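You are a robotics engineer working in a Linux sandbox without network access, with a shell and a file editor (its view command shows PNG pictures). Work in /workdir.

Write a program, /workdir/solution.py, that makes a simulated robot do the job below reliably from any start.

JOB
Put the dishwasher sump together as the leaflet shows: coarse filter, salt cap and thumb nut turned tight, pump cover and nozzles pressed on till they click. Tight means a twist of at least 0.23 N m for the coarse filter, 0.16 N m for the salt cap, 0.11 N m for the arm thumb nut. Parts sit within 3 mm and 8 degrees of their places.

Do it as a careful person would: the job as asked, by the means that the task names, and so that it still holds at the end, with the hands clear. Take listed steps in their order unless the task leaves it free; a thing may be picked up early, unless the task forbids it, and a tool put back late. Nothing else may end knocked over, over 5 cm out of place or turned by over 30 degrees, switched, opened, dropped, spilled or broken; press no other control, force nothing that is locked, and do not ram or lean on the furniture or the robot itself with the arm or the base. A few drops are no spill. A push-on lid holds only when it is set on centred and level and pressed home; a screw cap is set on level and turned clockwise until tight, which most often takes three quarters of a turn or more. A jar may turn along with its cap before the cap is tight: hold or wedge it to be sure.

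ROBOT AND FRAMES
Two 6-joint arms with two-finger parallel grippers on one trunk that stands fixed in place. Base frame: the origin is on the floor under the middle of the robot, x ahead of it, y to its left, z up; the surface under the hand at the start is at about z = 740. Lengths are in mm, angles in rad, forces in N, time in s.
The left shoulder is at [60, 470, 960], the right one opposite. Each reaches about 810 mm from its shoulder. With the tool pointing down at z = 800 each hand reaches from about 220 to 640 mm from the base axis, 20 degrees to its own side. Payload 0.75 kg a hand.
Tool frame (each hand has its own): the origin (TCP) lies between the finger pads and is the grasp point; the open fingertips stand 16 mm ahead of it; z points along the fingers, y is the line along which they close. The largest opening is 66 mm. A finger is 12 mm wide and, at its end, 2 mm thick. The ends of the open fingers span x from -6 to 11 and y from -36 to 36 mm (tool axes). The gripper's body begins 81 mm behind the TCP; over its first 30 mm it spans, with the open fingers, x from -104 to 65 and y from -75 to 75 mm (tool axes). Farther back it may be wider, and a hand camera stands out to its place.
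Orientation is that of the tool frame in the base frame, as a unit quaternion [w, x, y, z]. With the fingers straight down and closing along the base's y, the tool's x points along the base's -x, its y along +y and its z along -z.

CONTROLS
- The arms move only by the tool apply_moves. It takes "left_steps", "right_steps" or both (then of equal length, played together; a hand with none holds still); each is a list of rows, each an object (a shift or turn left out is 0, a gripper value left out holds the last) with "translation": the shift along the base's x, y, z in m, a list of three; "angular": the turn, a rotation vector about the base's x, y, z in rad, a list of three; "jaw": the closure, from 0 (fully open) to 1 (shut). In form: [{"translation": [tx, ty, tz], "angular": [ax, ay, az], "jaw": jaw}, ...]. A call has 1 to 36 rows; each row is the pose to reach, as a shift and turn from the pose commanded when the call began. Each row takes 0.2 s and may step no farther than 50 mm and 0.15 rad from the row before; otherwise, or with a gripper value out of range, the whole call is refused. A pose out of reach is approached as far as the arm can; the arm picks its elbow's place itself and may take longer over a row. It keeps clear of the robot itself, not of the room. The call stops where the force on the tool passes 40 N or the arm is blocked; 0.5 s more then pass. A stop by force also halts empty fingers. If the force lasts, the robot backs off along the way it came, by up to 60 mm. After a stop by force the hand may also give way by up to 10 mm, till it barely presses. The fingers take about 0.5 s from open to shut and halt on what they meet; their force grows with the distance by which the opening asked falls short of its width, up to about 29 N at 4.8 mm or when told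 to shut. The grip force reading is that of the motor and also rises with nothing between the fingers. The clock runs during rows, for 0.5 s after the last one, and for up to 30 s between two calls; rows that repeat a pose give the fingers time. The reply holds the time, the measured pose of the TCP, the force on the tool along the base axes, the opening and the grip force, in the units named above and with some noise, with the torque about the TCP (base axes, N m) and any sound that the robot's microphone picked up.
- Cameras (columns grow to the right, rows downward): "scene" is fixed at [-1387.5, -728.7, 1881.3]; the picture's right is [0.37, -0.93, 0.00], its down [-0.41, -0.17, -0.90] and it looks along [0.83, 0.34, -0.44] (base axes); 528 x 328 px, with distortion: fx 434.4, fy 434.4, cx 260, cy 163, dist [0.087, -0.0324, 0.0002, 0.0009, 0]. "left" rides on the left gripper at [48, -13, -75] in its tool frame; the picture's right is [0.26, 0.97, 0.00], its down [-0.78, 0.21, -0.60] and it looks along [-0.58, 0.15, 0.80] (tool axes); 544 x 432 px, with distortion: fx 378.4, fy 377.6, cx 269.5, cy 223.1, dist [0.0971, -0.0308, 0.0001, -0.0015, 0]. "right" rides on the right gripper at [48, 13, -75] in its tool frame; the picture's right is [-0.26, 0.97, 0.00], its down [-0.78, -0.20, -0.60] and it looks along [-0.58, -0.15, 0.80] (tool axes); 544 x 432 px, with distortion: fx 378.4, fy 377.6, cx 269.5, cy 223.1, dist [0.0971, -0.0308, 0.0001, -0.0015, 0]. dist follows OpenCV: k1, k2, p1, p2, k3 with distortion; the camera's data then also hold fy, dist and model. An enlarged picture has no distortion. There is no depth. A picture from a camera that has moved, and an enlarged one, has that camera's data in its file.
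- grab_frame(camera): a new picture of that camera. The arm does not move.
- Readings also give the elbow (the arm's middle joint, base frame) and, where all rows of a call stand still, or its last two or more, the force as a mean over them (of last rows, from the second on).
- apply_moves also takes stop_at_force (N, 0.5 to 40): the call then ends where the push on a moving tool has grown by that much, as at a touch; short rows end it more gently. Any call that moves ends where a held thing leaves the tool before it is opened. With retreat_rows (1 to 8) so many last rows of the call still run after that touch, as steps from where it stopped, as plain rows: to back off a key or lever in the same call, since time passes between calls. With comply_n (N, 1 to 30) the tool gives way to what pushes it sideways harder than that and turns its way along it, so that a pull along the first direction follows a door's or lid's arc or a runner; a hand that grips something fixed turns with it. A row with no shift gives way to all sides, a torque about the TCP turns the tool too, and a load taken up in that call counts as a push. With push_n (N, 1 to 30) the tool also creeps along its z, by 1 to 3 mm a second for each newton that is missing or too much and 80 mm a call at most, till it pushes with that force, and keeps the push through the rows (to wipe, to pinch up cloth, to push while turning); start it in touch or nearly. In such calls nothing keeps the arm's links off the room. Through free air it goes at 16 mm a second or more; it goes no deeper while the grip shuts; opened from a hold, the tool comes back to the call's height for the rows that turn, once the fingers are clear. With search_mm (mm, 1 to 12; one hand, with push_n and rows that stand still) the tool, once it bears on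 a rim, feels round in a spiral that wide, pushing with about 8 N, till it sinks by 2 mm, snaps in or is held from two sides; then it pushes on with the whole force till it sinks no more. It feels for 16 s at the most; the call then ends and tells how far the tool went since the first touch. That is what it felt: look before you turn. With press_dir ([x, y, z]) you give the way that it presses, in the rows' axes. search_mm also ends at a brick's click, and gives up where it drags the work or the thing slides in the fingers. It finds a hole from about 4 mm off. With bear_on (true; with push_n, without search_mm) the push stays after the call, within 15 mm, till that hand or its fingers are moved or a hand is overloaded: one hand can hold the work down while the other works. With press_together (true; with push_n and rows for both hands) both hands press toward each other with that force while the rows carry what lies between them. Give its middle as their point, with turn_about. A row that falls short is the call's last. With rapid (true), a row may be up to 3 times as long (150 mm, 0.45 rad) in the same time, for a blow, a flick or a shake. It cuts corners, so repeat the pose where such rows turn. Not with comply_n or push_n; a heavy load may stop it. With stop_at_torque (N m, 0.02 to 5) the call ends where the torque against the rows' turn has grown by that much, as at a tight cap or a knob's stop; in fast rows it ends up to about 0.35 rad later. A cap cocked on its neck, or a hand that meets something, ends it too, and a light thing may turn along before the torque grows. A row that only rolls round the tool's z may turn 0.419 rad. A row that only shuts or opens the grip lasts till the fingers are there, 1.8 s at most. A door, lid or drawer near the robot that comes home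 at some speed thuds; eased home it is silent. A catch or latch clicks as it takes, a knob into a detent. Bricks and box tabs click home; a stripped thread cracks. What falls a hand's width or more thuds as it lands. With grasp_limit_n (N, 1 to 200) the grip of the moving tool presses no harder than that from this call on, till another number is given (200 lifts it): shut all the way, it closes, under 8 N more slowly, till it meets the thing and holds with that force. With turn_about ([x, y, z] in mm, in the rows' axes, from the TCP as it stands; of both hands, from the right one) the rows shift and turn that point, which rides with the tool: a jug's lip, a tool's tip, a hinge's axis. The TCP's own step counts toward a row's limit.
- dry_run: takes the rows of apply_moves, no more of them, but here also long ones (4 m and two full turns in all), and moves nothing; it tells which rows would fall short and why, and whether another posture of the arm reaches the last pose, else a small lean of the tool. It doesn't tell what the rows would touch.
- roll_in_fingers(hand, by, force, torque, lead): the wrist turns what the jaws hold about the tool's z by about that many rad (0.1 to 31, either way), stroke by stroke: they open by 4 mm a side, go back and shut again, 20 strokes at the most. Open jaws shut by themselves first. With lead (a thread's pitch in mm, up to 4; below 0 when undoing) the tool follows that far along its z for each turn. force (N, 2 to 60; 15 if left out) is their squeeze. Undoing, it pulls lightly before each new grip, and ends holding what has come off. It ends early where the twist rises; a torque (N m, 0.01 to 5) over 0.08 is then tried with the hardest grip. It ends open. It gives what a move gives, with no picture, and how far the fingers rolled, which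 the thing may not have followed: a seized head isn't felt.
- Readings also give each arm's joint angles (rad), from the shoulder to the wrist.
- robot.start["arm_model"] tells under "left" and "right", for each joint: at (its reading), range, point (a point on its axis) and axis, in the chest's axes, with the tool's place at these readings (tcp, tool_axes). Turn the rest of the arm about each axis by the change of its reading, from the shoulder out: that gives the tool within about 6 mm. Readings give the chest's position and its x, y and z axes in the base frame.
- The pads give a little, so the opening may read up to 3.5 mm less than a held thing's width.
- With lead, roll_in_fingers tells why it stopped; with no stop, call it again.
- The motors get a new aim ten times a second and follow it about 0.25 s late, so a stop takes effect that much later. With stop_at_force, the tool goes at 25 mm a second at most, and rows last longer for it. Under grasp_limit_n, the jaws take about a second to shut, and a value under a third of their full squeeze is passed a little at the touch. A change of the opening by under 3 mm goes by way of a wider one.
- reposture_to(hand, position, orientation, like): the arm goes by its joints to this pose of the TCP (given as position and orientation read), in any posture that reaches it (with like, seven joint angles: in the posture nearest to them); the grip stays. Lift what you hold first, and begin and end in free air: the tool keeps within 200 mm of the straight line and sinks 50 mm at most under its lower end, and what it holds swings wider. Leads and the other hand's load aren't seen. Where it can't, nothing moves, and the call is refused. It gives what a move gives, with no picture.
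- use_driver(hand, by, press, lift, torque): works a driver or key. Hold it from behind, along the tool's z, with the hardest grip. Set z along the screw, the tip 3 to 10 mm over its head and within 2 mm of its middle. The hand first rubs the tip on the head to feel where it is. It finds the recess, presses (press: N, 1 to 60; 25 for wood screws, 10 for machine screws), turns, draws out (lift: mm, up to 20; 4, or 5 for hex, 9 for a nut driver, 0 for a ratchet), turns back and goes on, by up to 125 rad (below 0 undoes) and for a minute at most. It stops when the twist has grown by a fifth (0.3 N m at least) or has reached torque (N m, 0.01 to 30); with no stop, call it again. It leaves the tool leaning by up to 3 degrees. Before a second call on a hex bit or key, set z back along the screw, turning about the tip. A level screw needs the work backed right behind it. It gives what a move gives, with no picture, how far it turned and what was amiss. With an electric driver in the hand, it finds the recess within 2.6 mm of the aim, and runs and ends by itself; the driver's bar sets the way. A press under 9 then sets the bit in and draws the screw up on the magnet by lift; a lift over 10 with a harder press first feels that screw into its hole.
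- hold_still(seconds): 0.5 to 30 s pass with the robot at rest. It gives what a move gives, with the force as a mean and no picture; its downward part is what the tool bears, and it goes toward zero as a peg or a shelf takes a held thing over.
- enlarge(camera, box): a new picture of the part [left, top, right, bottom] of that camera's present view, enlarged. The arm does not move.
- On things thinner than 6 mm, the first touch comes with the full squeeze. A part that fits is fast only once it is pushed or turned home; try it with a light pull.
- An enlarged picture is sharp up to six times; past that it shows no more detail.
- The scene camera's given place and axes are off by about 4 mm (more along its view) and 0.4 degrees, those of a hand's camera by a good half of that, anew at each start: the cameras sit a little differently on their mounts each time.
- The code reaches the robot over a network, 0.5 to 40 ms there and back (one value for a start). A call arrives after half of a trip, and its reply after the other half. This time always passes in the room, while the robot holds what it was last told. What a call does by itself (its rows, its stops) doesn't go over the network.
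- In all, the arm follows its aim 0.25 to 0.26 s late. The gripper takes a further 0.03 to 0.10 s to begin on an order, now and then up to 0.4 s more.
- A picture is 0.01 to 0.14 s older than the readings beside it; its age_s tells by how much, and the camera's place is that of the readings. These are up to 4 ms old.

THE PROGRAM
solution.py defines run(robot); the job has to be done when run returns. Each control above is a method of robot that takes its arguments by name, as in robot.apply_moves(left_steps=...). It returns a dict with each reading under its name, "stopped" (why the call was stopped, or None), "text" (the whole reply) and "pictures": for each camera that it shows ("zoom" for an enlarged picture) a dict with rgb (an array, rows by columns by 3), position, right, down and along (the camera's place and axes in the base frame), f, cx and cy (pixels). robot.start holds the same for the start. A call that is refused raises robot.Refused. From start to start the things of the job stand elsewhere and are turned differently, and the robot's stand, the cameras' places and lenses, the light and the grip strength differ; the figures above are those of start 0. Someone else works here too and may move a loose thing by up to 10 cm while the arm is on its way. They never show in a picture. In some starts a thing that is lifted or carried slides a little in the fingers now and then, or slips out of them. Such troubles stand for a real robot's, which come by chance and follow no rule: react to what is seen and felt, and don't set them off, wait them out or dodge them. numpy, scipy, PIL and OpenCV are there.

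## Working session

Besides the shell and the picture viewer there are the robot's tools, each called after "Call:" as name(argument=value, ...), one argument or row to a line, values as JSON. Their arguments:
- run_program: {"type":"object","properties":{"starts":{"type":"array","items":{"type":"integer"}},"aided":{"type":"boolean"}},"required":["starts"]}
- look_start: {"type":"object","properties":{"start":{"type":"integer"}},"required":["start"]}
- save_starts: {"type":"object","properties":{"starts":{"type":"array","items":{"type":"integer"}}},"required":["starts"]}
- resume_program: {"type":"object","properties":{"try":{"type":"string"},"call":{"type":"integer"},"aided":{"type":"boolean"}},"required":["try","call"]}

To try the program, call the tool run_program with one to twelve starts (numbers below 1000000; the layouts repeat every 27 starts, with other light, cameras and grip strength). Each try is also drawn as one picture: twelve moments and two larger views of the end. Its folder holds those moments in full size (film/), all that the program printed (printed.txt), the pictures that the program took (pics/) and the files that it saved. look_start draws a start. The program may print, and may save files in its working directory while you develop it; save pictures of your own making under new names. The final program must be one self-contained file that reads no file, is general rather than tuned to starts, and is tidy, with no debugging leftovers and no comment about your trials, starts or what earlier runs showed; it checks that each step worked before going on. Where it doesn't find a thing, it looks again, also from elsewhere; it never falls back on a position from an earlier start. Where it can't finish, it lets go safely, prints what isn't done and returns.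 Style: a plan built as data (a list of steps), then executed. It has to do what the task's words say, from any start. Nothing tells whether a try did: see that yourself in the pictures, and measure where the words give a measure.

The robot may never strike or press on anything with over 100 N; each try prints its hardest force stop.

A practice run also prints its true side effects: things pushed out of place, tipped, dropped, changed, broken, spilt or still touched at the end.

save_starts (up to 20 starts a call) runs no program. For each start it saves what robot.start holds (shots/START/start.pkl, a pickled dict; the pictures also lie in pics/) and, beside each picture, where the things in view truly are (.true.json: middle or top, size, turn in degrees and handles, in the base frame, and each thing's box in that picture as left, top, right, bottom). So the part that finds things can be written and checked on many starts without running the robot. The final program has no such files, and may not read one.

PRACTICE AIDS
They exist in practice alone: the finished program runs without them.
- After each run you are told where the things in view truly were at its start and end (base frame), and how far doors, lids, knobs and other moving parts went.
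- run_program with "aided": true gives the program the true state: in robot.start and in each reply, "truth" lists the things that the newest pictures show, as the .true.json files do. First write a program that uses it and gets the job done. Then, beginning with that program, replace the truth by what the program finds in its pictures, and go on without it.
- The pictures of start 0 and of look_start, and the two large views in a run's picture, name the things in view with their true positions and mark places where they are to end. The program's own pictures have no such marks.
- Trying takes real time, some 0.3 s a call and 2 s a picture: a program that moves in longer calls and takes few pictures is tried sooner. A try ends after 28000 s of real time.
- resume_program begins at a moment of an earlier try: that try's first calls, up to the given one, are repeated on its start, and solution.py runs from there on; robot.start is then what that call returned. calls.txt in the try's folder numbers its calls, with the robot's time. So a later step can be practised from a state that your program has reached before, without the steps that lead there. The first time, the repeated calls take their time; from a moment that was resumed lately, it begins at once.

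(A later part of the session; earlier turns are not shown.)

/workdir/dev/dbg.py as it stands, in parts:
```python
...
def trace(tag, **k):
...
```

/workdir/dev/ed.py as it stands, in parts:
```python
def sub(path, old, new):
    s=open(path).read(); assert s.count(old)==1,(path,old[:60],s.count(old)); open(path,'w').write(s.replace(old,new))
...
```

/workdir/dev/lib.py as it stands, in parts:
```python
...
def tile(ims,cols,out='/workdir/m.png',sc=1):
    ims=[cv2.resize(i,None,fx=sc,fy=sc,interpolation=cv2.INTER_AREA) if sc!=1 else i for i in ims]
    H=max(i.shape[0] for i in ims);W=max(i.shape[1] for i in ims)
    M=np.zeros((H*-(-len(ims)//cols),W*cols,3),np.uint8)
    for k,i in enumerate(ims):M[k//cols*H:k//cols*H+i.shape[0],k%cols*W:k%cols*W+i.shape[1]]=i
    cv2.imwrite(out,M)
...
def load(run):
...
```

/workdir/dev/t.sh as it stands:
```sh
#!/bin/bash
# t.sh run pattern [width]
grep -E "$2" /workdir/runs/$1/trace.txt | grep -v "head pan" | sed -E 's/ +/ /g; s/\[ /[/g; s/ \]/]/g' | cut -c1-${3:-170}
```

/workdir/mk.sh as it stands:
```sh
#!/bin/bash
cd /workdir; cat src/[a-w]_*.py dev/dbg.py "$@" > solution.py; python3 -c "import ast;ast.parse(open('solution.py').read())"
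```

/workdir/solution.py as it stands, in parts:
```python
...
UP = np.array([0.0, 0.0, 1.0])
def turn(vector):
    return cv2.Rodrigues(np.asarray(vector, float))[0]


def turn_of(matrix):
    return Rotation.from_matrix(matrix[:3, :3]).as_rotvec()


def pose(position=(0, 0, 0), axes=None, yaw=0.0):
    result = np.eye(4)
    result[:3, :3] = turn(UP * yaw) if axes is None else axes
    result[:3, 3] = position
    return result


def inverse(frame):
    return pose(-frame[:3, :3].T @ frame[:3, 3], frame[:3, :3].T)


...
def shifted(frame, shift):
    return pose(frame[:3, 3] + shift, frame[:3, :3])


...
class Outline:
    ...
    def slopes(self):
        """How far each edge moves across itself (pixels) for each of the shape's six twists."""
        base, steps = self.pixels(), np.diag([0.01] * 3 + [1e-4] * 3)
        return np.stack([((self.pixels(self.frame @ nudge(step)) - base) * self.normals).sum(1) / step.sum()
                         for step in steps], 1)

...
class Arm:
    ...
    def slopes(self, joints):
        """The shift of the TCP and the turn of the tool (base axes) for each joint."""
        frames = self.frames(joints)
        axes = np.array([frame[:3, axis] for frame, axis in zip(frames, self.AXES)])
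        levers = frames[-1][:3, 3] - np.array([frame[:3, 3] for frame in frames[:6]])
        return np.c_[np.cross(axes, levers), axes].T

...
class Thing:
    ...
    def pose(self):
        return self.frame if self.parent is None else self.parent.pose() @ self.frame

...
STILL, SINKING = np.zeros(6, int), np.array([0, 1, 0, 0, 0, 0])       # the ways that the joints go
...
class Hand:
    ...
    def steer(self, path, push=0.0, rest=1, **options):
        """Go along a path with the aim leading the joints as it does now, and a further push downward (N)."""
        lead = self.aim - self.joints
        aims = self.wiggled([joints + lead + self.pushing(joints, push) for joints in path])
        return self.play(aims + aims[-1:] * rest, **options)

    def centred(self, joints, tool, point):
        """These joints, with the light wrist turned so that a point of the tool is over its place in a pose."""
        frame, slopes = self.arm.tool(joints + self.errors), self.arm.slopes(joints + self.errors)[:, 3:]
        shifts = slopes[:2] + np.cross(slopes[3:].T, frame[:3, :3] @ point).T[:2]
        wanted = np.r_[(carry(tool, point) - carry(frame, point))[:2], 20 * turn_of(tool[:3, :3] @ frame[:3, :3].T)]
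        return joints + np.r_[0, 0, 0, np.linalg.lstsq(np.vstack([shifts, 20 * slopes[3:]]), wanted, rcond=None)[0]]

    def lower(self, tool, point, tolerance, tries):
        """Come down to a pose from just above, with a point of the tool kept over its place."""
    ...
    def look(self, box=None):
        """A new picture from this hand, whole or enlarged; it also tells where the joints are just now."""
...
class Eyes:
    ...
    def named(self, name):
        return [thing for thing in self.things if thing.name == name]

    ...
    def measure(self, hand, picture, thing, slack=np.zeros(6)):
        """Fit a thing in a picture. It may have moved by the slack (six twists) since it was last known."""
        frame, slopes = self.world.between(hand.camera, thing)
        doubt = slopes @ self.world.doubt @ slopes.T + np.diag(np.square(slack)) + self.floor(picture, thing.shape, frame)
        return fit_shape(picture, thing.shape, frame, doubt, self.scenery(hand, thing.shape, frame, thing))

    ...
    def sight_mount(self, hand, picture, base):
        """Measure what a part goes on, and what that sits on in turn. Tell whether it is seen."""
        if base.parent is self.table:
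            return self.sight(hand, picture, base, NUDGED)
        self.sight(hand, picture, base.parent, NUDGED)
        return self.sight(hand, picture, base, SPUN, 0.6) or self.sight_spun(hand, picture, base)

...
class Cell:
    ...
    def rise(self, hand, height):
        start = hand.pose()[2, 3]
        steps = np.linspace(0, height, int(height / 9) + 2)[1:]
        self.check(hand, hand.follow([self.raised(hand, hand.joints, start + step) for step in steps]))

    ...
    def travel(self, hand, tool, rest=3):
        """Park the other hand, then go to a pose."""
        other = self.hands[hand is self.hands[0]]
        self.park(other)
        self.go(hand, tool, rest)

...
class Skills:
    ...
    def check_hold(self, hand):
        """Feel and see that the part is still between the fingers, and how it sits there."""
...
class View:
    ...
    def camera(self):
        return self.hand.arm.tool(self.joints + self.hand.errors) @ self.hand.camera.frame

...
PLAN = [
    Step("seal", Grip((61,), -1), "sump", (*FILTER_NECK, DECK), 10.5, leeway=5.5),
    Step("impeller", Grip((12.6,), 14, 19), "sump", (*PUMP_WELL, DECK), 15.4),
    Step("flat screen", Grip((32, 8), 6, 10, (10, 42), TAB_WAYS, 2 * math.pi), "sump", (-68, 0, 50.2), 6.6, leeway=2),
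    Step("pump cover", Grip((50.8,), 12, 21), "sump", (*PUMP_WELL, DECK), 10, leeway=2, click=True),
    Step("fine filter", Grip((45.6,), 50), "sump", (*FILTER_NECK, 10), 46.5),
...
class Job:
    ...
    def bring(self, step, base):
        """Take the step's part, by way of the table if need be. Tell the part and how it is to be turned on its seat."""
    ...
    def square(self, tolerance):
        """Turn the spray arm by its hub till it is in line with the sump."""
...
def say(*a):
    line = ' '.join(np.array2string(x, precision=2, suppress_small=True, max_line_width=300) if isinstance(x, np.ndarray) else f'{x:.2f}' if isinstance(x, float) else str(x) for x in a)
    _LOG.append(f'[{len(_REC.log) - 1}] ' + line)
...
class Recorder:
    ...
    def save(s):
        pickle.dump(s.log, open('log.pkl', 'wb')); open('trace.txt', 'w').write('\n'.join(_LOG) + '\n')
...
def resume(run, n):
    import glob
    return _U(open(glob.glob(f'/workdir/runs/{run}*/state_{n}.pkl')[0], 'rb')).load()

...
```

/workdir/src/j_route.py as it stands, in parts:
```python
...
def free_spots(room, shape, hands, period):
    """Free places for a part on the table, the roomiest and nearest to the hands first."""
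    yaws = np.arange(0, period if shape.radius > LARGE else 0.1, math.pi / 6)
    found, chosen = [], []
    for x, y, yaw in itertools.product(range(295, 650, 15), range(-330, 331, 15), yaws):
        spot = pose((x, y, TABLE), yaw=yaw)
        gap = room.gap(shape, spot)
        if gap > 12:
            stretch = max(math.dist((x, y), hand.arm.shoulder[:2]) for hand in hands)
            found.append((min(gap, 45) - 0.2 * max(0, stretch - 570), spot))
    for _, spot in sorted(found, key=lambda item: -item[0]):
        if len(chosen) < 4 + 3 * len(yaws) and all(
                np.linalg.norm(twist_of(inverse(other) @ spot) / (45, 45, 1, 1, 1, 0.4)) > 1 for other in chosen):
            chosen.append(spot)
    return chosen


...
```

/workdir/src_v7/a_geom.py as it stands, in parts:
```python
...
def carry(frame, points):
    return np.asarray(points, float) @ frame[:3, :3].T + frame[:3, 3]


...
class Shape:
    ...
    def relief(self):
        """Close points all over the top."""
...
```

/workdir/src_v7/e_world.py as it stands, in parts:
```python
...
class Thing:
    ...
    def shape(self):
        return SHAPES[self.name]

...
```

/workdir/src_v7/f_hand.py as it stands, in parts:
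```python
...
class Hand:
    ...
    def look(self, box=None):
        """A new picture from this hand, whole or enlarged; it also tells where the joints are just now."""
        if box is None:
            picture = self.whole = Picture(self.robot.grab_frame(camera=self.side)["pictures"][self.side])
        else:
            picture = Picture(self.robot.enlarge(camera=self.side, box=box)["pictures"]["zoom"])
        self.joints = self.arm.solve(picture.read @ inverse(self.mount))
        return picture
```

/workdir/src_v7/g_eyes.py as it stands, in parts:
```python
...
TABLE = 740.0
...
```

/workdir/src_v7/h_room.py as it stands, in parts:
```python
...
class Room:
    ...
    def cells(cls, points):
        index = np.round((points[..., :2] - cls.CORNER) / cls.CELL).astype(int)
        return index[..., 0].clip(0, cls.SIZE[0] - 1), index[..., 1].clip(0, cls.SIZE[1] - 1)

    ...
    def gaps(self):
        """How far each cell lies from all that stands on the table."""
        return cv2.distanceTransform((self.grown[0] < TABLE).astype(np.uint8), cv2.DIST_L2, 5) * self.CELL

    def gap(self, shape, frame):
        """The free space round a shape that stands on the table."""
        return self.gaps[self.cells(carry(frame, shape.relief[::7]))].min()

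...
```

```bash
cd /workdir && cat > /tmp/e4.py <<'E'
exec(open('/workdir/dev/ed.py').read())
sub('src/h_room.py','''        """How far each cell lies from all that stands on the table."""
        return cv2.distanceTransform((self.grown[0] < TABLE).astype(np.uint8), cv2.DIST_L2, 5) * self.CELL''','''        """How many cells lie between each cell and all that stands on the table."""
        return cv2.distanceTransform((self.grown[0] < TABLE).astype(np.uint8), cv2.DIST_L2, 5)''')
sub('src/h_room.py','return self.gaps[self.cells(carry(frame, shape.relief[::7]))].min()','return self.CELL * float(self.gaps[self.cells(carry(frame, shape.relief[::7]))].min())')
sub('src/j_route.py','if gap > 12:','if gap > 9:')
E
python3 /tmp/e4.py; (timeout 3000 python3 dev/dry.py $(seq 1 26) > /tmp/dry1.txt 2>&1 &) ; for r in 223 241 233 234 226; do echo == $r; dev/t.sh 035_start$r "TROUBLE" 120; done
```

```text
== 223
[1121] TROUBLE what the orange nozzle has tipped in the fingers
[1347] TROUBLE what the orange nozzle has tipped in the fingers
[1396] TROUBLE what the orange nozzle has tipped in the fingers
[1478] TROUBLE what the orange nozzle has tipped in the fingers
== 241
[286] TROUBLE what the salt cap is not where it was
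[1106] TROUBLE what the blue nozzle has tipped in the fingers
[1274] TROUBLE what the orange nozzle has tipped in the fingers
== 233
[705] TROUBLE what the fingers did not get down round the thumb nut
[944] TROUBLE what the fingers did not get down round the thumb nut
[1012] TROUBLE what the blue nozzle has tipped in the fingers
== 234
[196] TROUBLE what the flat screen is not where it was
[1213] TROUBLE what the orange nozzle has tipped in the fingers
== 226
[179] TROUBLE what the flat screen is not where it was
```

```bash
cd /workdir && cat dev/noz.py; python3 dev/noz2.py 035 | cut -c1-120
```

```text
import re,sys,glob
for d in sorted(glob.glob(f'/workdir/runs/{sys.argv[1]}*')):
    out=[];arm=None;tr=None;route=''
    for l in open(d+'/trace.txt'):
        l=re.sub(r' +',' ',l).replace('[ ','[').replace(' ]',']')
        if 'sight' in l and 'spray arm' in l and 'True' in l: arm=[float(x) for x in l.split('[')[-1].strip(']\n').split()]
        if 'KEEP' in l and 'nozzle' in l: out.append('\n  '+l.split()[2][0].upper()+l.split()[0])
        if 'route' in l and 'nozzle' in l and 'None' in l: out.append(l.split()[4][0]+'t'+l.split('[')[2].split()[0])
        if 'entered thing' in l and 'nozzle' in l:
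            off=l.split('off [')[1].split();out.append(('C' if 'clicked True' in l else 'e' if 'entered True' in l else 'x')+f'{float(off[2]):.1f}')
        if '] press' in l and 'clicked True' in l and out: out.append('PC')
        elif '] press' in l and out and out[-1]!='p': out.append('p')
        if 'TROUBLE' in l and out: out.append('!'+l.split('what the ')[-1][:10].strip())
    print(d[-3:],' '.join(out))
221 1094 o r T -3.33 P y0 0.0 r-1 t-15 z-8 nt2 ay10 at4
223 958 b l F 4.33   y0 90.0 r-0 t-3 z+4 nt1 ay94 at2
223 1055 o r T -5.05 P y0 95.0 r-1 t+15 z-9 nt2 ay87 at5
223 1079 o r T 0.17   y0 87.0 r-3 t+10 z+1 nt1 ay82 at3
223 1098 o r T -1.51   y0 82.0 r+1 t+1 z-1 nt0 ay83 at3
223 1113 o r T -0.2 P y0 83.0 r+1 t-12 z-9 nt38 ay89 at4
223 1160 o r T -3.68 P y0 90.0 r-1 t+13 z-8 nt1 ay83 at4
223 1184 o r T 0.14   y0 83.0 r-3 t-7 z+1 nt1 ay88 at3
223 1255 o l T -0.92   y0 87.0 r+0 t+6 z+0 nt1 ay82 at4
223 1273 o l T -1.88 P y0 81.0 r+0 t-2 z-8 nt10 ay83 at4
223 1295 o l T -2.05 P y0 82.0 r+0 t-1 z-6 nt2 ay82 at4
223 1315 o l T -2.62 P y0 81.0 r+1 t-0 z-6 nt1 ay80 at5
223 1338 o l T -0.96 P y0 78.0 r+1 t-5 z-4 nt10 ay81 at5
223 1387 o l T -1.67 P y0 81.0 r+2 t+5 z-8 nt26 ay80 at4
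223 1433 o l T -0.97   y0 79.0 r-1 t-6 z+0 nt1 ay81 at4
223 1447 o l T -4.03 P y0 80.0 r-1 t-14 z-9 nt3 ay89 at4
223 1469 o l T -1.48 P y0 88.0 r+0 t+12 z-9 nt36 ay83 at4
224 950 b l F 3.27   y0 -93.0 r+0 t+0 z+4 nt0 ay-93 at2
224 996 b r F 3.4   y0 -93.0 r+0 t+0 z+3 nt1 ay-91 at2
224 1013 b r F 3.63   y0 -91.0 r-0 t+4 z+4 nt0 ay-96 at3
224 1065 o l T -0.5   y0 -94.0 r-1 t-7 z+1 nt1 ay-91 at3
225 1018 o l T -0.57   y0 -92.0 r-1 t-4 z+0 nt1 ay-91 at4
225 1035 o l T -1.52 P y0 -91.0 r-2 t-5 z-2 nt3 ay-89 at5
225 1087 o r T -10.17 P y0 -87.0 r-1 t+28 z-18 nt2 ay-103 at2
225 1109 o r T 0.6   y0 -104.0 r-0 t+3 z+1 nt1 ay-105 at3
226 961 o r T -0.96   y0 -89.0 r+1 t-4 z+0 nt0 ay-88 at4
226 977 o r T -0.36   y0 -88.0 r+1 t-8 z+1 nt1 ay-85 at3
226 1027 o r T -0.02   y0 -85.0 r-1 t+8 z+0 nt1 ay-87 at4
228 1183 o r T -0.13   y0 85.0 r-1 t-9 z+0 nt1 ay91 at4
228 1202 o r T -5.07 P y0 91.0 r-0 t+27 z-17 nt3 ay74 at2
228 1276 o l T -5.86 P y0 72.0 r-3 t-30 z-15 nt1 ay90 at0
228 1297 o l T -1.29   y0 90.0 r+1 t-9 z+0 nt1 ay94 at4
233 1003 b l T 1.02 P y0 -87.0 r-2 t-2 z-5 nt26 ay-85 at4
233 1101 b l T 2.87   y0 -81.0 r+1 t+8 z+4 nt1 ay-86 at3
233 1189 o l T -0.36   y0 -84.0 r+2 t-8 z+1 nt1 ay-79 at3
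233 1208 o l T -0.07   y0 -79.0 r-0 t+9 z+1 nt2 ay-83 at3
234 1072 b l F 3.11   y0 -100.0 r-1 t-6 z+4 nt0 ay-94 at3
234 1181 o r T -5.98 P y0 -96.0 r-1 t+14 z-7 nt1 ay-105 at4
234 1204 o r T -2.46 P y0 -104.0 r-3 t+12 z-6 nt16 ay-110 at5
241 1036 b r F 4.33   y0 -81.0 r-1 t-4 z+5 nt0 ay-77 at2
241 1054 b r F 3.46   y0 -77.0 r-2 t+5 z+4 nt0 ay-82 at3
241 1075 b r T 1.54   y0 -82.0 r-3 t+7 z+2 nt5 ay-86 at4
241 1097 b r T 2.05 P y0 -87.0 r-2 t+5 z-1 nt15 ay-90 at4
241 1197 o l T -6.13 P y0 -84.0 r-0 t-15 z-8 nt0 ay-76 at4
241 1221 o l T -1.63 P y0 -75.0 r-1 t-5 z-3 nt3 ay-72 at5
241 1245 o l T -1.21   y0 -73.0 r-3 t-4 z+0 nt2 ay-71 at3
241 1265 o l T -0.48 P y0 -71.0 r-3 t-10 z-2 nt10 ay-67 at3
241 1362 o r T -0.83   y0 -66.0 r-0 t+5 z+0 nt1 ay-69 at4
```

```bash
cd /workdir && cat dev/vv.py; cat dev/st.py; sed -n '/^\[1056\]/,/^\[1099\]/p' runs/035_start223/trace.txt | sed -E 's/ +/ /g; s/\[ /[/g; s/ \]/]/g' | grep -v "truth dish" | cut -c1-150 | head -90
```

```text
# vv.py run:idx,idx run:idx ... [-n] [-sX] [-cN]
exec(open('/workdir/dev/lib.py').read())
a=sys.argv[1:];sc=float(([x[2:] for x in a if x.startswith('-s')]+[1])[0]);cols=int(([x[2:] for x in a if x.startswith('-c')]+[3])[0]);ims=[]
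for spec in a:
    if spec[0]=='-':continue
    run,idx=spec.split(':');L=load('/workdir/runs/'+run)
    for i in map(int,idx.split(',')):
        o=L[i][2];d=list(o['pictures'].values())[0];p=Picture(d);im=cv2.resize(np.ascontiguousarray(np.asarray(d['rgb'])[:,:,::-1]),None,fx=sc,fy=sc,interpolation=cv2.INTER_CUBIC if sc>=1 else cv2.INTER_AREA)
        if '-n' not in a:
            for name,F,own,w in o.get('fits',[]): im=draw(p,[(SHAPES[name],F)],[(finger_shape(w),own),(knuckle_shape(w),own)],scale=sc,img=im)
        cv2.putText(im,f'{run[-2:]}:{i}',(4,16),0,.55,(0,255,255),2);ims.append(im)
tile(ims,min(cols,len(ims)))
exec(open('/workdir/dev/lib.py').read())
class Rob:
    class Refused(Exception):pass
class _U(pickle.Unpickler):
    def persistent_load(s,k): return Rob() if k=='robot' else globals()[k]
Lost.__init__=lambda s,t:None
def deg(t): return np.asarray(t)*[1,1,1,57.3,57.3,57.3]
def state(run,n=None):
    fs=sorted(glob.glob(f'/workdir/runs/{run}/state_*.pkl'),key=lambda f:int(f.split('_')[-1][:-4]))
    f=[f for f in fs if n is None or int(f.split('_')[-1][:-4])<=n][-1]
    return _U(open(f,'rb')).load()
def at(job,L,i):
    (cam,d),=L[i][2]['pictures'].items();side=L[i][1]['camera'];hand=[h for h in job.cell.hands if h.side==side][0]
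    p=Picture(d);hand.joints=hand.arm.solve(p.read@inverse(hand.mount));hand.width=[o[side+'_width'] for _,_,o in L[:i+1] if side+'_width' in o][-1]
    return hand,p
def show(job,hand,p,thing,frame=None,scale=1.5):
    fr=job.cell.world.between(hand.camera,thing)[0] if frame is None else frame
    return draw(p,[(thing.shape,fr)],job.eyes.scenery(hand,thing.shape,fr,thing),scale=scale)
[1056] press clicked False force [-3.8 -3.9 3.7] z 839.22
[1057] press clicked False force [-1.5 -1.4 8.] z 838.05
[1058] press clicked False force [-7.3 -6. 11.] z 836.52
[1059] press clicked False force [-3.4 -3.4 14.3] z 835.60
[1060] truth spray arm [560.0, 74.0, 843.0] [823.0, 862.0] 87.00 5
[1060] truth orange nozzle [569.0, -32.0, 846.0] [836.0, 856.0] -153.00 2
[1060] truth orange nozzle [301.0, -183.0, 749.0] [740.0, 759.0] -68.00 0
[1062] travel right 884.12 miss [-0.18 0.45 -0.16]
[1063] sight right sump False 0.00 0 f 378 sur 0 [525.07 92.41 -0.04 -0.42 -0.1 -96.42]
[1063] sight right spray arm False 0.58 198 f 378 sur 0 [9.69 33.79 93. 0.09 -0.11 12.17]
[1063] sight right spray arm True 0.89 133 f 378 sur 0 [9.73 33.64 93.02 0.29 -0.07 3.72]
[1064] sight right orange nozzle True 0.70 404 f 1378 sur 1 [8.76 -0. 19.82 50.95 -139.77 -14.7]
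[1065] travel right 891.92 miss [-0.97 0.08 -0.64]
[1066] sight right sump True 0.50 12 f 378 sur 25 [527.23 92.65 -0.05 -0.42 -0.1 -96.22]
[1066] sight right spray arm True 0.91 155 f 378 sur 4 [9.69 33.4 92.99 0.34 -0.11 3.7]
[1067] sight right orange nozzle True 0.70 406 f 1378 sur 0 [8.73 0.02 19.78 50.98 -139.76 -14.6]
[1068] lower miss [0.6 -0.42 -12.06]
[1069] lower miss [0.18 0.05 -6.02]
[1070] lower miss [-0.37 -0.33 -1.21]
[1071] lower miss [1.25 -0.01 5.03]
[1073] truth spray arm [560.0, 74.0, 842.0] [833.0, 852.0] 82.00 0
[1073] truth orange nozzle [553.0, -32.0, 862.0] [852.0, 871.0] -161.00 1
[1073] truth orange nozzle [301.0, -183.0, 749.0] [740.0, 759.0] -68.00 0
[1073] enter over 3.49 behind 0.00 force [-6.5 -6.1 -0.2] miss [0.37 0.54]
[1074] enter over 1.92 behind 0.93 force [-5. -4.7 2.] miss [0.23 1.26]
[1075] enter over 0.77 behind 2.28 force [-9.4 -10.6 0.] miss [-0.18 -0.51]
[1076] enter over -1.32 behind 2.70 force [-3.4 -5.1 2.1] miss [0.73 -0.94]
[1076] sink over 4.68 behind 0.00 force [-3.4 -5.1 2.1] aside [0. 0.]
[1077] sink over 4.58 behind 4.58 force [0.1 -0.2 3.3] aside [1.45 0.32]
[1078] sink over 3.32 behind 6.82 force [5.2 5.3 7.] aside [2.46 1.1]
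[1079] sink over 3.15 behind 10.15 force [-2.2 -3.3 5.6] aside [2.78 1.3]
[1079] entered thing orange nozzle entered True entry 6.50 clicked False off [1.5 2.64 0.17 0.48 -0.58 0.31]
[1080] truth spray arm [560.0, 74.0, 843.0] [826.0, 859.0] 82.00 3
[1080] truth orange nozzle [556.0, -29.0, 855.0] [846.0, 865.0] -161.00 1
[1080] truth orange nozzle [301.0, -183.0, 749.0] [740.0, 759.0] -68.00 0
[1082] travel right 881.75 miss [-0.06 0.86 -0.1]
[1083] sight right sump False 0.00 0 f 378 sur 0 [525.34 92.2 -0.04 -0.42 -0.11 -96.59]
[1083] sight right spray arm True 0.86 161 f 378 sur 447 [9.79 33.27 92.98 0.44 -0.06 -1.07]
[1084] sight right orange nozzle True 0.68 409 f 1387 sur 0 [8.72 0.04 19.8 50.99 -139.74 -14.55]
[1085] travel right 891.80 miss [-0.45 0.03 -0.16]
[1086] sight right sump False 0.50 8 f 378 sur 0 [525.2 92.07 -0.04 -0.42 -0.11 -96.58]
[1086] sight right spray arm True 0.91 152 f 378 sur 0 [9.83 33.31 92.99 0.42 -0.06 -1.03]
[1087] sight right orange nozzle True 0.67 409 f 1387 sur 0 [8.72 0.05 19.82 51. -139.73 -14.51]
[1088] lower miss [1.14 -0.41 -11.36]
[1089] lower miss [0.17 -0.31 -4.9]
[1090] lower miss [-0.78 -0.39 -1.47]
[1091] lower miss [0.42 0.49 2.52]
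[1092] truth spray arm [560.0, 74.0, 842.0] [833.0, 852.0] 82.00 0
[1092] truth orange nozzle [544.0, -32.0, 864.0] [855.0, 874.0] -166.00 1
[1092] truth orange nozzle [301.0, -183.0, 749.0] [740.0, 759.0] -68.00 0
[1092] enter over 6.07 behind 0.00 force [-0.2 -0.9 2.5] miss [0.08 0.67]
[1093] enter over 5.68 behind 2.11 force [0.2 0.5 2.2] miss [1.05 -0.68]
[1094] enter over 1.81 behind 0.74 force [-4.3 -3.7 2.] miss [0.67 0.07]
[1095] enter over -0.88 behind 0.55 force [-5.6 -3.6 2.3] miss [1.11 -0.43]
[1095] sink over 5.12 behind 0.00 force [-5.6 -3.6 2.3] aside [0. 0.]
[1096] sink over 3.08 behind 3.08 force [-2. -3.8 2.7] aside [1.98 0.02]
[1097] sink over 1.90 behind 5.40 force [-4. -3.8 5.4] aside [2.18 -0.07]
[1098] sink over 1.50 behind 8.50 force [2.5 0.7 5.8] aside [4.31 -0.04]
[1098] entered thing orange nozzle entered True entry 6.50 clicked False off [2.66 0.07 -1.51 0.06 -0.51 -0.61]
```

```bash
cd /workdir && cat > dev/noz3.py <<'E'
import re,sys,glob,numpy as np
def nums(s):return [float(x) for x in re.findall(r'-?\d+\.?\d*',s)]
rows=[]
for d in sorted(glob.glob(f'/workdir/runs/{sys.argv[1]}*')):
    T=[re.sub(r' +',' ',l) for l in open(d+'/trace.txt')];name=None;low=[];ent=[];snk=[];tilt=0
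    for k,l in enumerate(T):
        if 'KEEP' in l:name=l.split('KEEP ')[1].strip()
        if not name or 'nozzle' not in name or not l.startswith('['):continue
        if 'route' in l:tilt=nums(l.split('tilt,way,yaw')[1])[0]
        if 'travel' in l:low,ent,snk=[],[],[]
        if '] lower' in l:low.append(nums(l)[1:])
        if '] enter over' in l:ent.append(nums(l)[1:])
        if '] sink' in l:snk.append(nums(l)[1:])
        if 'entered thing' in l:
            pr=[]
            for x in T[k+1:k+7]:
                if '] press' in x:pr.append('True' in x)
            res='C' if 'clicked True' in l else f'P{len(pr)}' if any(pr) else 'px' if pr else 'x'
            e=np.array(ent);j=np.argmax(e[:,0]<3.5) if (e[:,0]<3.5).any() else len(e)-1
            w=np.clip((e[j-1,0]-3.5)/max(e[j-1,0]-e[j,0],.01),0,1) if j else 1
            m=e[max(j-1,0),5:7]*(1-w)+e[j,5:7]*w
            rows.append((name[0],res,e[0,0]-3.5,np.linalg.norm(m),np.linalg.norm(snk[-1][5:7]) if snk else 0,nums(l.split('off')[1])[2],tilt,d[-3:],nums(l)[0]))
for n in 'bo':
    for ok in (1,0):
        r=[x for x in rows if x[0]==n and (x[1][0] in 'CP')==ok];print(n,ok,len(r),'start %.1f miss %.2f aside %.1f tilt %.0f'%tuple(np.mean([[x[2],x[3],x[4],x[6]] for x in r],0)))
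        print('  ',' '.join(f'{x[1]}/{x[2]:.0f}/{x[3]:.1f}/{x[5]:.1f}' for x in r))
E
python3 dev/noz3.py 035; cat /tmp/dry1.txt | cut -c1-200
```

```text
b 1 18 start 4.5 miss 0.91 aside 2.3 tilt 19
   C/5/0.7/-2.8 P1/4/1.9/-0.9 C/4/0.8/-3.4 P1/4/0.9/-1.3 C/0/1.0/-3.0 P1/2/1.2/0.8 P1/5/0.7/-1.1 P2/4/0.7/0.0 P1/1/0.4/-0.1 P1/5/2.8/-1.0 P1/3/1.0/-0.3 P2/5/0.2/-1.2 C/17/1.0/-2.3 P1/5/1.3/-0.9 P1/4/0.2/-1.6 P1/3/0.7/-2.4 P1/5/0.3/-0.4 P1/5/0.7/-0.3
b 0 11 start 2.7 miss 0.68 aside 1.1 tilt 22
   x/-0/0.5/4.3 x/5/0.5/3.3 x/-1/0.8/3.4 x/4/1.2/3.6 px/4/0.2/1.0 x/4/0.9/2.9 x/3/0.6/3.1 x/3/0.1/4.3 x/1/0.8/3.5 x/6/0.7/1.5 px/2/1.1/2.0
o 1 18 start 4.5 miss 0.72 aside 2.6 tilt 17
   P2/6/0.6/-3.8 P1/4/0.7/-2.0 P2/4/0.4/-2.2 P1/0/0.4/-3.2 P2/1/0.3/-1.9 P2/5/0.6/-2.7 P3/6/1.4/-3.4 P2/4/0.7/-3.1 P2/2/0.5/-2.5 P2/4/1.4/-2.8 P2/2/0.5/-2.3 P2/3/0.6/-2.8 P2/4/1.1/-2.5 P2/20/0.6/-1.9 P2/3/1.1/-2.1 P2/3/0.5/-3.5 P1/5/0.8/-4.1 P2/5/0.6/-1.9
o 0 37 start 4.1 miss 0.70 aside 2.7 tilt 17
   px/4/0.3/-3.3 px/3/0.7/-5.0 x/-0/0.7/0.2 x/3/0.9/-1.5 px/5/0.5/-0.2 px/2/0.9/-3.7 x/3/0.9/0.1 x/1/0.3/-0.9 px/-0/0.5/-1.9 px/5/0.8/-2.0 px/4/0.8/-2.6 px/3/0.9/-1.0 px/6/0.6/-1.7 x/2/0.7/-1.0 px/4/0.1/-4.0 px/3/0.4/-1.5 x/4/0.2/-0.5 x/6/1.6/-0.6 px/2/0.6/-1.5 px/2/0.3/-10.2 x/3/0.9/0.6 x/3/0.5/-1.0 x/2/0.8/-0.4 x/5/1.1/-0.0 x/6/0.3/-0.1 px/5/0.2/-5.1 px/3/0.3/-5.9 x/5/1.0/-1.3 x/26/1.1/-0.4 x/5/1.1/-0.1 px/2/0.6/-6.0 px/4/0.9/-2.5 px/3/0.7/-6.1 px/4/1.5/-1.6 x/5/0.7/-1.2 px/3/0.5/-0.5 x/6/1.2/-0.8
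1 24s P0+8 6s |
2 77s P-17+8 47s | imp-48>*
3 30s P-2+8 6s | pum-12> coa-19> ora-15>
4 27s P0+8 6s | coa-13>
5 30s P0+8 6s | imp-8> fla-29> pum-12> sal-10> FAIL 'Fake' object has no attribute 'apply_moves'
```

```bash
cd /workdir && cat > /tmp/v1.py <<'E'
exec(open('/workdir/dev/lib.py').read())
ims=[]
for run,idx in (('035_start223',(1066,1073,1080,1086,1092,1099)),('035_start233',(1195,1202,1209,1215,1221,1222))):
    L=load('/workdir/runs/'+run)
    for i in idx:
        i=next(j for j in range(i,i+30) if L[j][0]=='grab_frame')
        d=list(L[i][2]['pictures'].values())[0];im=np.ascontiguousarray(np.asarray(d['rgb'])[:,:,::-1])
        im=cv2.resize(im[150:350,170:370],None,fx=2,fy=2,interpolation=cv2.INTER_CUBIC);cv2.putText(im,str(i),(4,16),0,.55,(0,255,255),2);ims.append(im)
tile(ims,3)
E
python3 /tmp/v1.py && echo ok
```

```text
ok
```

View /workdir/m.png

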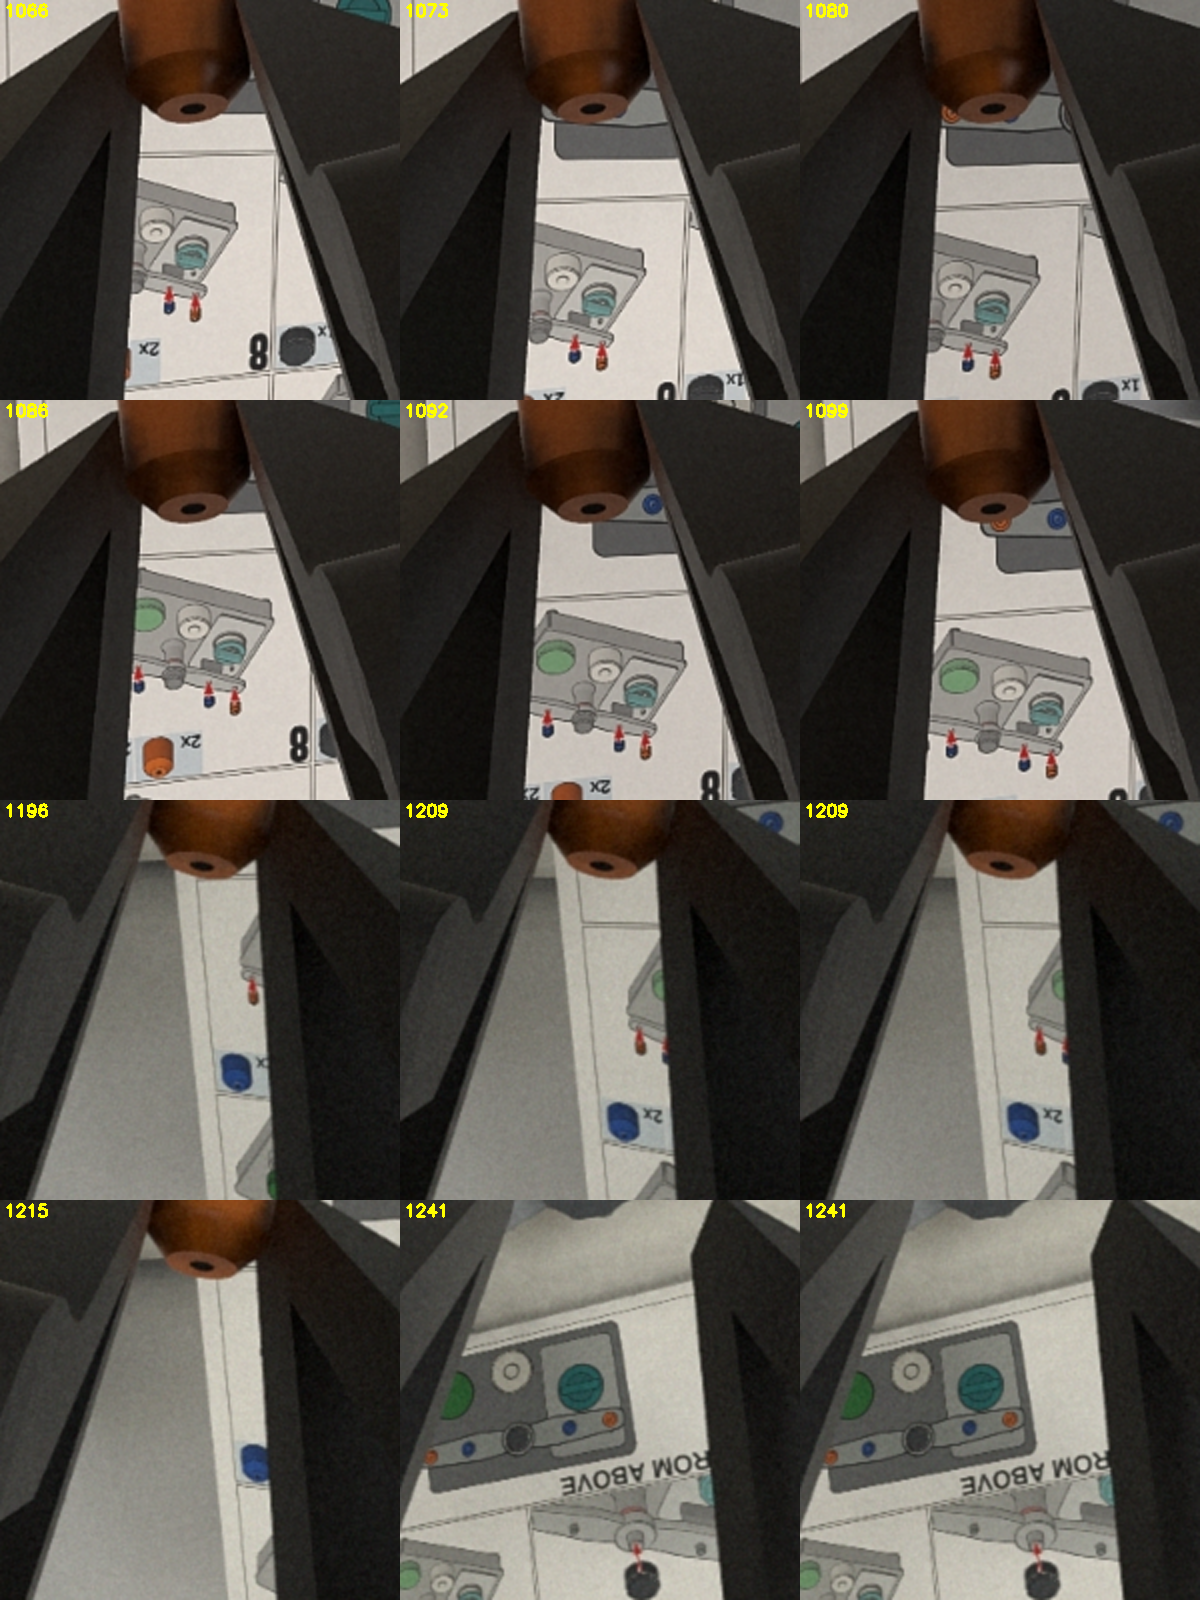

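```bash
cd /workdir && sed -i 's/im\[150:350,170:370\]/im[30:230,170:370]/; s/(1195,1202,1209,1215,1221,1222)/(1176,1183,1190,1196,1202,1209)/' /tmp/v1.py && python3 /tmp/v1.py && echo ok
```

```text
ok
```

View /workdir/m.png

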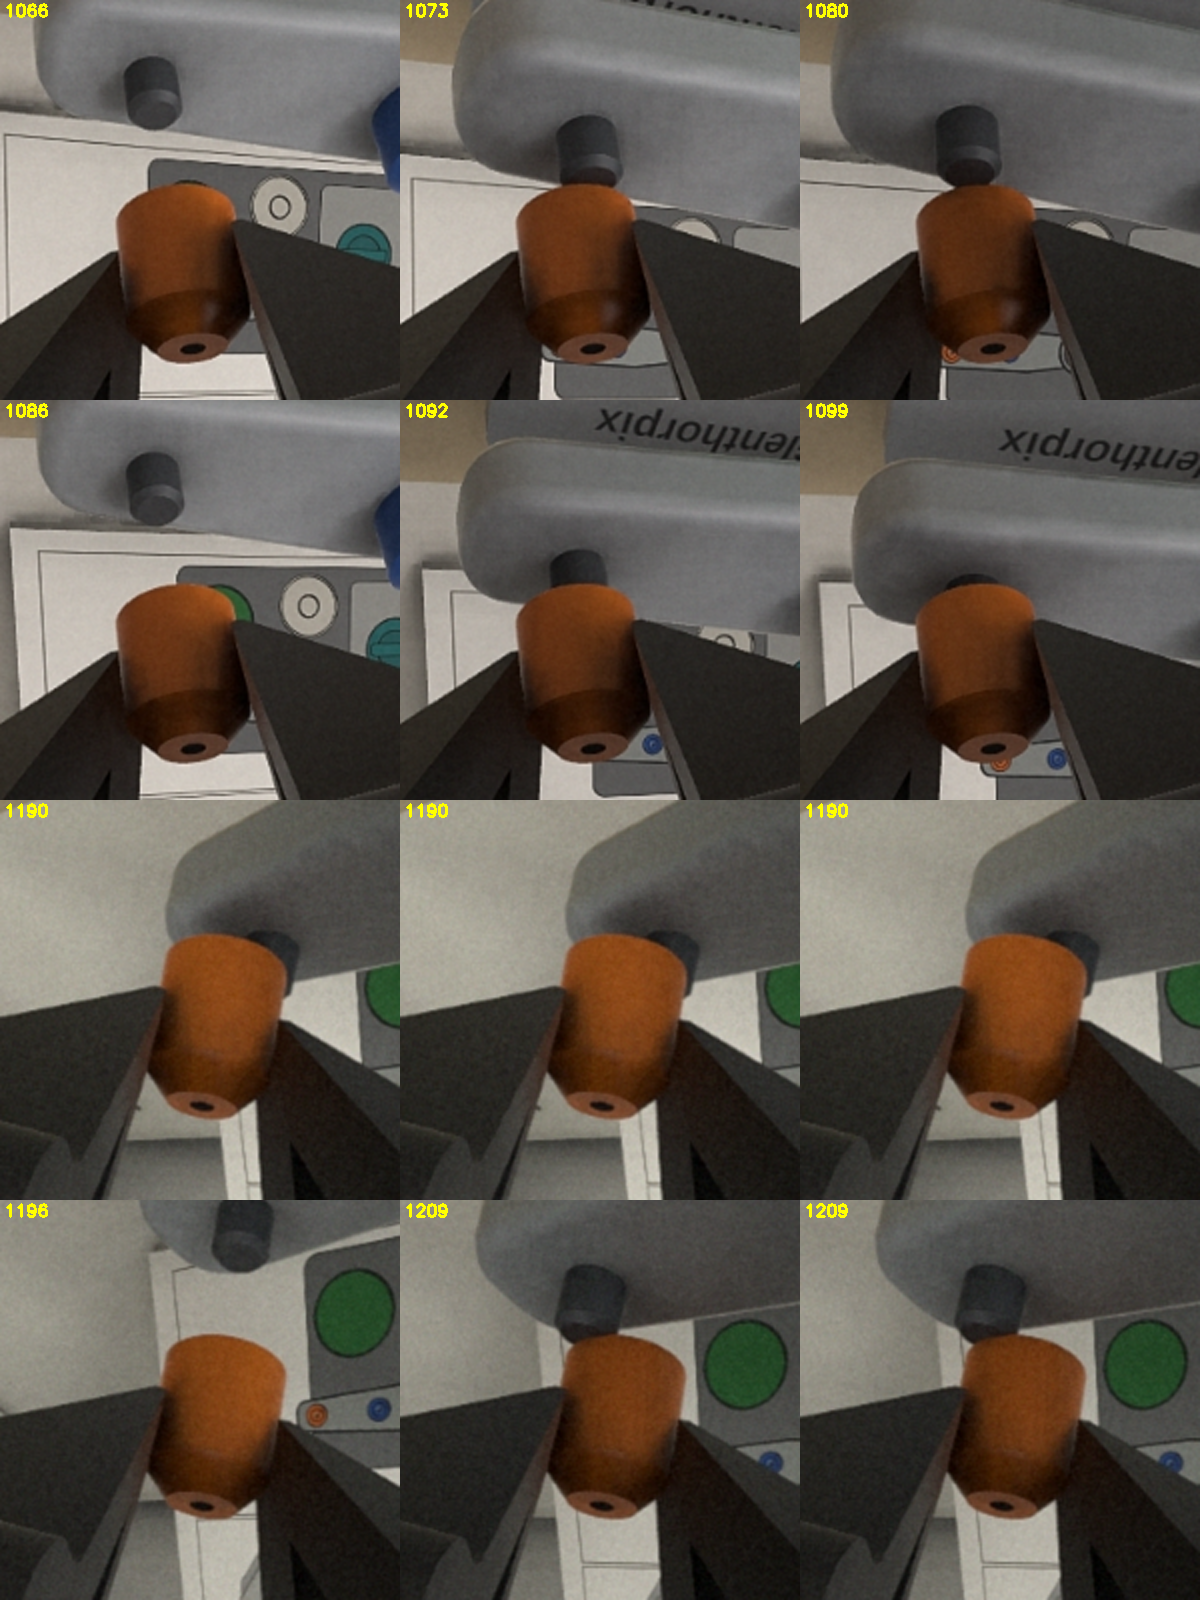

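```bash
cd /workdir && for r in 226 233 241 225; do dev/t.sh 035_start$r "KEEP orange|route orange" 110; done; cat dev/z3.py; cat dev/z0.py; cat /tmp/dry1.txt | cut -c1-200
```

```text
[94] route orange nozzle right merit -21.24 tilt,way,yaw [24. 0. 50.] [370. -75.]
[938] KEEP orange nozzle
[940] route orange nozzle right merit -6.89 tilt,way,yaw [21. 0. -60.] None
[1002] KEEP orange nozzle
[1004] route orange nozzle right merit -0.80 tilt,way,yaw [0. 50. -130.] None
[1127] KEEP orange nozzle
[1129] route orange nozzle left merit -0.45 tilt,way,yaw [0. -20. -100.] None
[1156] KEEP orange nozzle
[1158] route orange nozzle left merit -13.90 tilt,way,yaw [39. -70. -70.] None
[114] route orange nozzle right merit -59.84 tilt,way,yaw [42. 50. -150.] [355. -150.]
[1149] KEEP orange nozzle
[1151] route orange nozzle right merit -7.89 tilt,way,yaw [0. -160. 220.] [340. -15.]
[1171] route orange nozzle left merit -0.82 tilt,way,yaw [3. 80. -220.] None
[1288] route orange nozzle left merit -0.18 tilt,way,yaw [0. 90. -250.] None
[1315] KEEP orange nozzle
[1317] route orange nozzle left merit -20.81 tilt,way,yaw [33. -50. -10.] [355. -60.]
[1336] route orange nozzle right merit -7.58 tilt,way,yaw [21. 60. -140.] None
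[994] KEEP orange nozzle
[996] route orange nozzle left merit -3.54 tilt,way,yaw [9. 10. -130.] None
[1064] KEEP orange nozzle
[1066] route orange nozzle right merit -11.68 tilt,way,yaw [24. 50. -100.] None

def run(robot):
    r = Recorder(robot)
    try:
        job = Job(r); job.finder.survey(); sump, = job.eyes.named('sump'); start, room = sump.pose(), job.cell.room(sump); best = []
        for angle in np.radians(np.arange(0, 360, 15)):
            free = list(itertools.takewhile(lambda s: room.gap(sump.shape, shifted(start, s)) > 8, np.outer(np.arange(5, 86, 5), heading(angle))))
            if free: best.append((np.linalg.norm(free[-1]) - 5 * math.cos(angle), free[-1]))
        shift = max(best, key=lambda b: b[0])[1]; print('shift', shift); legs = []
        for router in map(job.router, SUMP_GRIPS):
            leg = router.leg(router.ratings(start), router.ratings(shifted(start, shift)))
            legs.append(replace(leg, merit=leg.merit - .15 * abs(np.cross(start[:3, :2] @ leg.grip.at, unit(shift))[2])))
        job.skills.drag(sump, max(legs, key=MERIT), shift); job.withdraw()
    except Exception:
        import traceback; say(traceback.format_exc()); print(traceback.format_exc()[-300:])
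    r.save()

_run = run
def run(robot):
    r = Recorder(robot)
    try: _run(r)
    except Exception:
        import traceback; say(traceback.format_exc()); print(traceback.format_exc()[-300:])
    import resource; print('calls', len(r.log), 'min', int((_time.time()-_T0)/60), 'cpu', int(_time.process_time()), 'MB', resource.getrusage(0).ru_maxrss//1024, 'troubles', [l.split('what ')[-1] for l in _LOG if 'TROUBLE' in l])
    r.save()
1 24s P0+8 6s |
2 77s P-17+8 47s | imp-48>*
3 30s P-2+8 6s | pum-12> coa-19> ora-15>
4 27s P0+8 6s | coa-13>
5 30s P0+8 6s | imp-8> fla-29> pum-12> sal-10> FAIL 'Fake' object has no attribute 'apply_moves'
6 30s P0+8 6s | pum-8> coa-11>
7 29s P0+8 6s | pum-11> coa-13> spr-18> ora-10>
8 28s P0+8 5s ora-28>* | ora-15>
9 25s P0+8 6s | coa-9> blu-14>
10 28s P-0+8 7s ora-34>* | fla-22>
11 29s P0+8 6s | imp-9> coa-9>
12 39s P-47+45[-20.   0.] drag-4 11s ora-28> | imp-11> pum-10> coa-17>
13 30s P-4+8 5s | coa-15> spr-27> STROKE(thum-1.2) blu-24> ora-20>
14 35s P-3+8 6s | spr-29 blu-14>
15 38s P-74+72[-20.   0.] drag-2 15s | fla-25> spr-31
```

```bash
cd /workdir && ls dev; cat dev/z1.py | head -30; sed -n '937,941p' runs/035_start226/calls.txt | cut -c1-160; ls runs/035_start226/state*
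```

```text
a1.py
a2.py
a3.py
a4.py
a5.py
a6.py
b1.py
b2.py
ba0.pkl
ba0.py
c1.py
c2.py
c3.py
c4.py
cal0.pkl
cal0.py
cal1.pkl
cal1.py
cal2.py
cal3.pkl
d1.py
d2.py
d3.py
dbg.py
dry.py
ed.py
fing0.py
fing1.py
fing2.py
fk0.py
fl.py
fr0.py
fr1.py
fr2.py
fr3.py
kin.py
layouts.pkl
lib.py
mock.py
moved.py
noz.py
noz2.py
noz3.py
obs.pkl
off.py
p0.py
p1.py
par1.pkl
plot.py
prof.py
rec.py
show.py
st.py
sump0.pkl
sump0.py
sv
sv_get.py
t.sh
turns.py
v.py
views.py
vv.py
x1.py
x2.py
x3.py
xh.py
y0.py
y1.py
z0.py
z1.py
z2.py
z3.py
zd.py
zooms.pkl
zs.py

def run(robot):
    r = Recorder(robot); c = Cell(r); rng = np.random.default_rng(1)
    hand = c.hands[1]; c.make_way(hand); out = []
    for dist, tilt in ((520, 0.0), (620, 0.45)):
        tool = pose(hand.arm.shoulder + dist * heading(0.7) - 60 * UP, turn(UP * 0.7) @ turn((0, -tilt, 0)) @ DOWN)
        c.travel(hand, shifted(tool, 20 * UP)); hand.glide(tool); q0 = hand.joints.copy(); lead = hand.aim - hand.joints
        E = np.eye(6)
        for variant in 'ABCDE':
            rows = []
            for k in range(12):
                d = np.zeros(6); d[3:5] = np.radians(rng.uniform(-.45, .45, 2)); aim = q0 + lead + d
                w = hand.WIGGLE * E[5]
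                plan = {'A': [aim + w, aim, aim], 'B': [aim + w, aim - w, aim + w, aim - w, aim + w, aim, aim],
                        'C': [aim + .017 * (E[3] + E[4]), aim, aim], 'D': [aim + 4 * w, aim, aim],
                        'E': [aim + .017 * E[4], aim - .01 * E[4], aim + w, aim, aim]}[variant]
                hand.play(plan); rows.append(np.r_[np.degrees(aim - hand.joints), hand.pose()[2, 3] - tool[2, 3]])
            rows = np.array(rows); print(round(math.degrees(q0[2])), variant, 'j4 lag', rows[:, 4].round(2), 'sd', rows.std(0).round(2), 'j3 mean', rows[:, 3].mean().round(2))
    r.save()
937 1342.6 s apply_moves
938 1344.3 s apply_moves
939 1346.4 s apply_moves
940 1346.5 s grab_frame
941 1350.5 s apply_moves
runs/035_start226/state_1002.pkl
runs/035_start226/state_113.pkl
runs/035_start226/state_143.pkl
runs/035_start226/state_171.pkl
runs/035_start226/state_252.pkl
runs/035_start226/state_276.pkl
runs/035_start226/state_312.pkl
runs/035_start226/state_454.pkl
runs/035_start226/state_498.pkl
runs/035_start226/state_571.pkl
runs/035_start226/state_601.pkl
runs/035_start226/state_879.pkl
runs/035_start226/state_909.pkl
runs/035_start226/state_938.pkl
```

```bash
cd /workdir && cat > dev/z4.py <<'E'

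DIPPED = np.array([0.5, 0.5, 0.5, 0.03, 0.03, 0.03])
def under(eyes, hand, picture, arm, seat, dip):
    foot, start = (inverse(arm.pose()) @ hand.held.pose())[:3, 3], arm.frame
    arm.frame = start @ pose(yaw=math.atan(foot[1] / foot[0])) @ pose(axes=turn((0, math.copysign(dip, seat[0]), 0)))
    fit = eyes.measure(hand, picture, arm, DIPPED)
    arm.frame = start
    _REC.log[-1][2].setdefault('fits', []).append((arm.name, fit.frame, inverse(hand.camera.frame), hand.width))
    rel = inverse(arm.pose()) @ hand.camera.pose() @ fit.frame
    return (inverse(fit.frame) @ inverse(hand.camera.frame) @ hand.held.frame)[:3, 3] - seat, fit.share, np.degrees(turn_of(rel))
def plunge(hand, tool, point, depth, pace):
    step = -SINKING / hand.arm.slopes(hand.joints)[2, 1]
    path = [hand.centred(hand.joints + d * step, tool, point) for d in np.arange(pace, depth + pace / 2, pace)]
    return hand.steer(path)
def run(robot):
    r = Recorder(robot)
    try:
        job, k = resume('035_start226', 938); step = PLAN[k]; S, cell, eyes = job.skills, job.cell, job.eyes
        job.finder.field = np.array([250, -250]), np.array([650, 300])
        base, = eyes.named(step.base); job.square(.26); thing, yaw = job.bring(step, base); hand = thing.parent
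        seat, entry = pose(step.seat, yaw=yaw), step.entry
        def tool(height): return shifted(base.pose() @ seat, height * UP) @ inverse(thing.frame)
        for i, variant in enumerate('AAAA' + 'BCD' * 11):
            for _ in range(2):
                cell.travel(hand, tool(entry + 19))
                eyes.sight_mount(hand, hand.look(), base)
                if i % 4 == 0: S.check_hold(hand)
                if np.linalg.norm(turn_of(inverse(hand.pose()) @ tool(0))) < 0.03: break
            goal = tool(entry + 9); floor, foot = (base.pose() @ seat)[2, 3], thing.frame[:3, 3]
            hand.lower(goal, foot, 0.8, 4)
            def report(tag, dip):
                o, share, rel = under(eyes, hand, hand.look(), base, np.array(step.seat), dip)
                say('X', i, variant, tag, 'z', thing.pose()[2, 3] - floor, 'miss', (carry(goal, foot) - carry(hand.pose(), foot))[:2], 'off', o, share, 'arm', rel)
                return o
            if variant == 'A':
                for n in range(9):
                    z = thing.pose()[2, 3] - floor
                    if z < 11: o = report('step', np.clip((6.5 - z) / 106, 0, .06))
                    if z < -1: break
                    st = -2.5 * SINKING / hand.arm.slopes(hand.joints)[2, 1]
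                    hand.steer([hand.centred(hand.joints + st / 2, goal, foot) + st / 2])
            else:
                hand.steer([hand.centred(hand.joints, goal, foot)])
                z = thing.pose()[2, 3] - floor; say('X', i, variant, 'start', z, (carry(goal, foot) - carry(hand.pose(), foot))[:2])
                plunge(hand, goal, foot, z + 7, {'B': 2.0, 'C': 5.0, 'D': (z + 7) / 1.0}[variant])
                o = report('end', 0.055)
            trace('truth', thing=thing)
            print(variant, np.round(o, 1), round(thing.pose()[2, 3] - floor, 1), end=' | ')
            if hand.clicked: print('clicked'); break
            cell.rise(hand, 12)
    except Exception:
        import traceback; say(traceback.format_exc()); print(traceback.format_exc()[-400:])
    r.save()
E
./mk.sh dev/z4.py && python3 -c "import ast;ast.parse(open('solution.py').read())"
```

```text
(no output)
```

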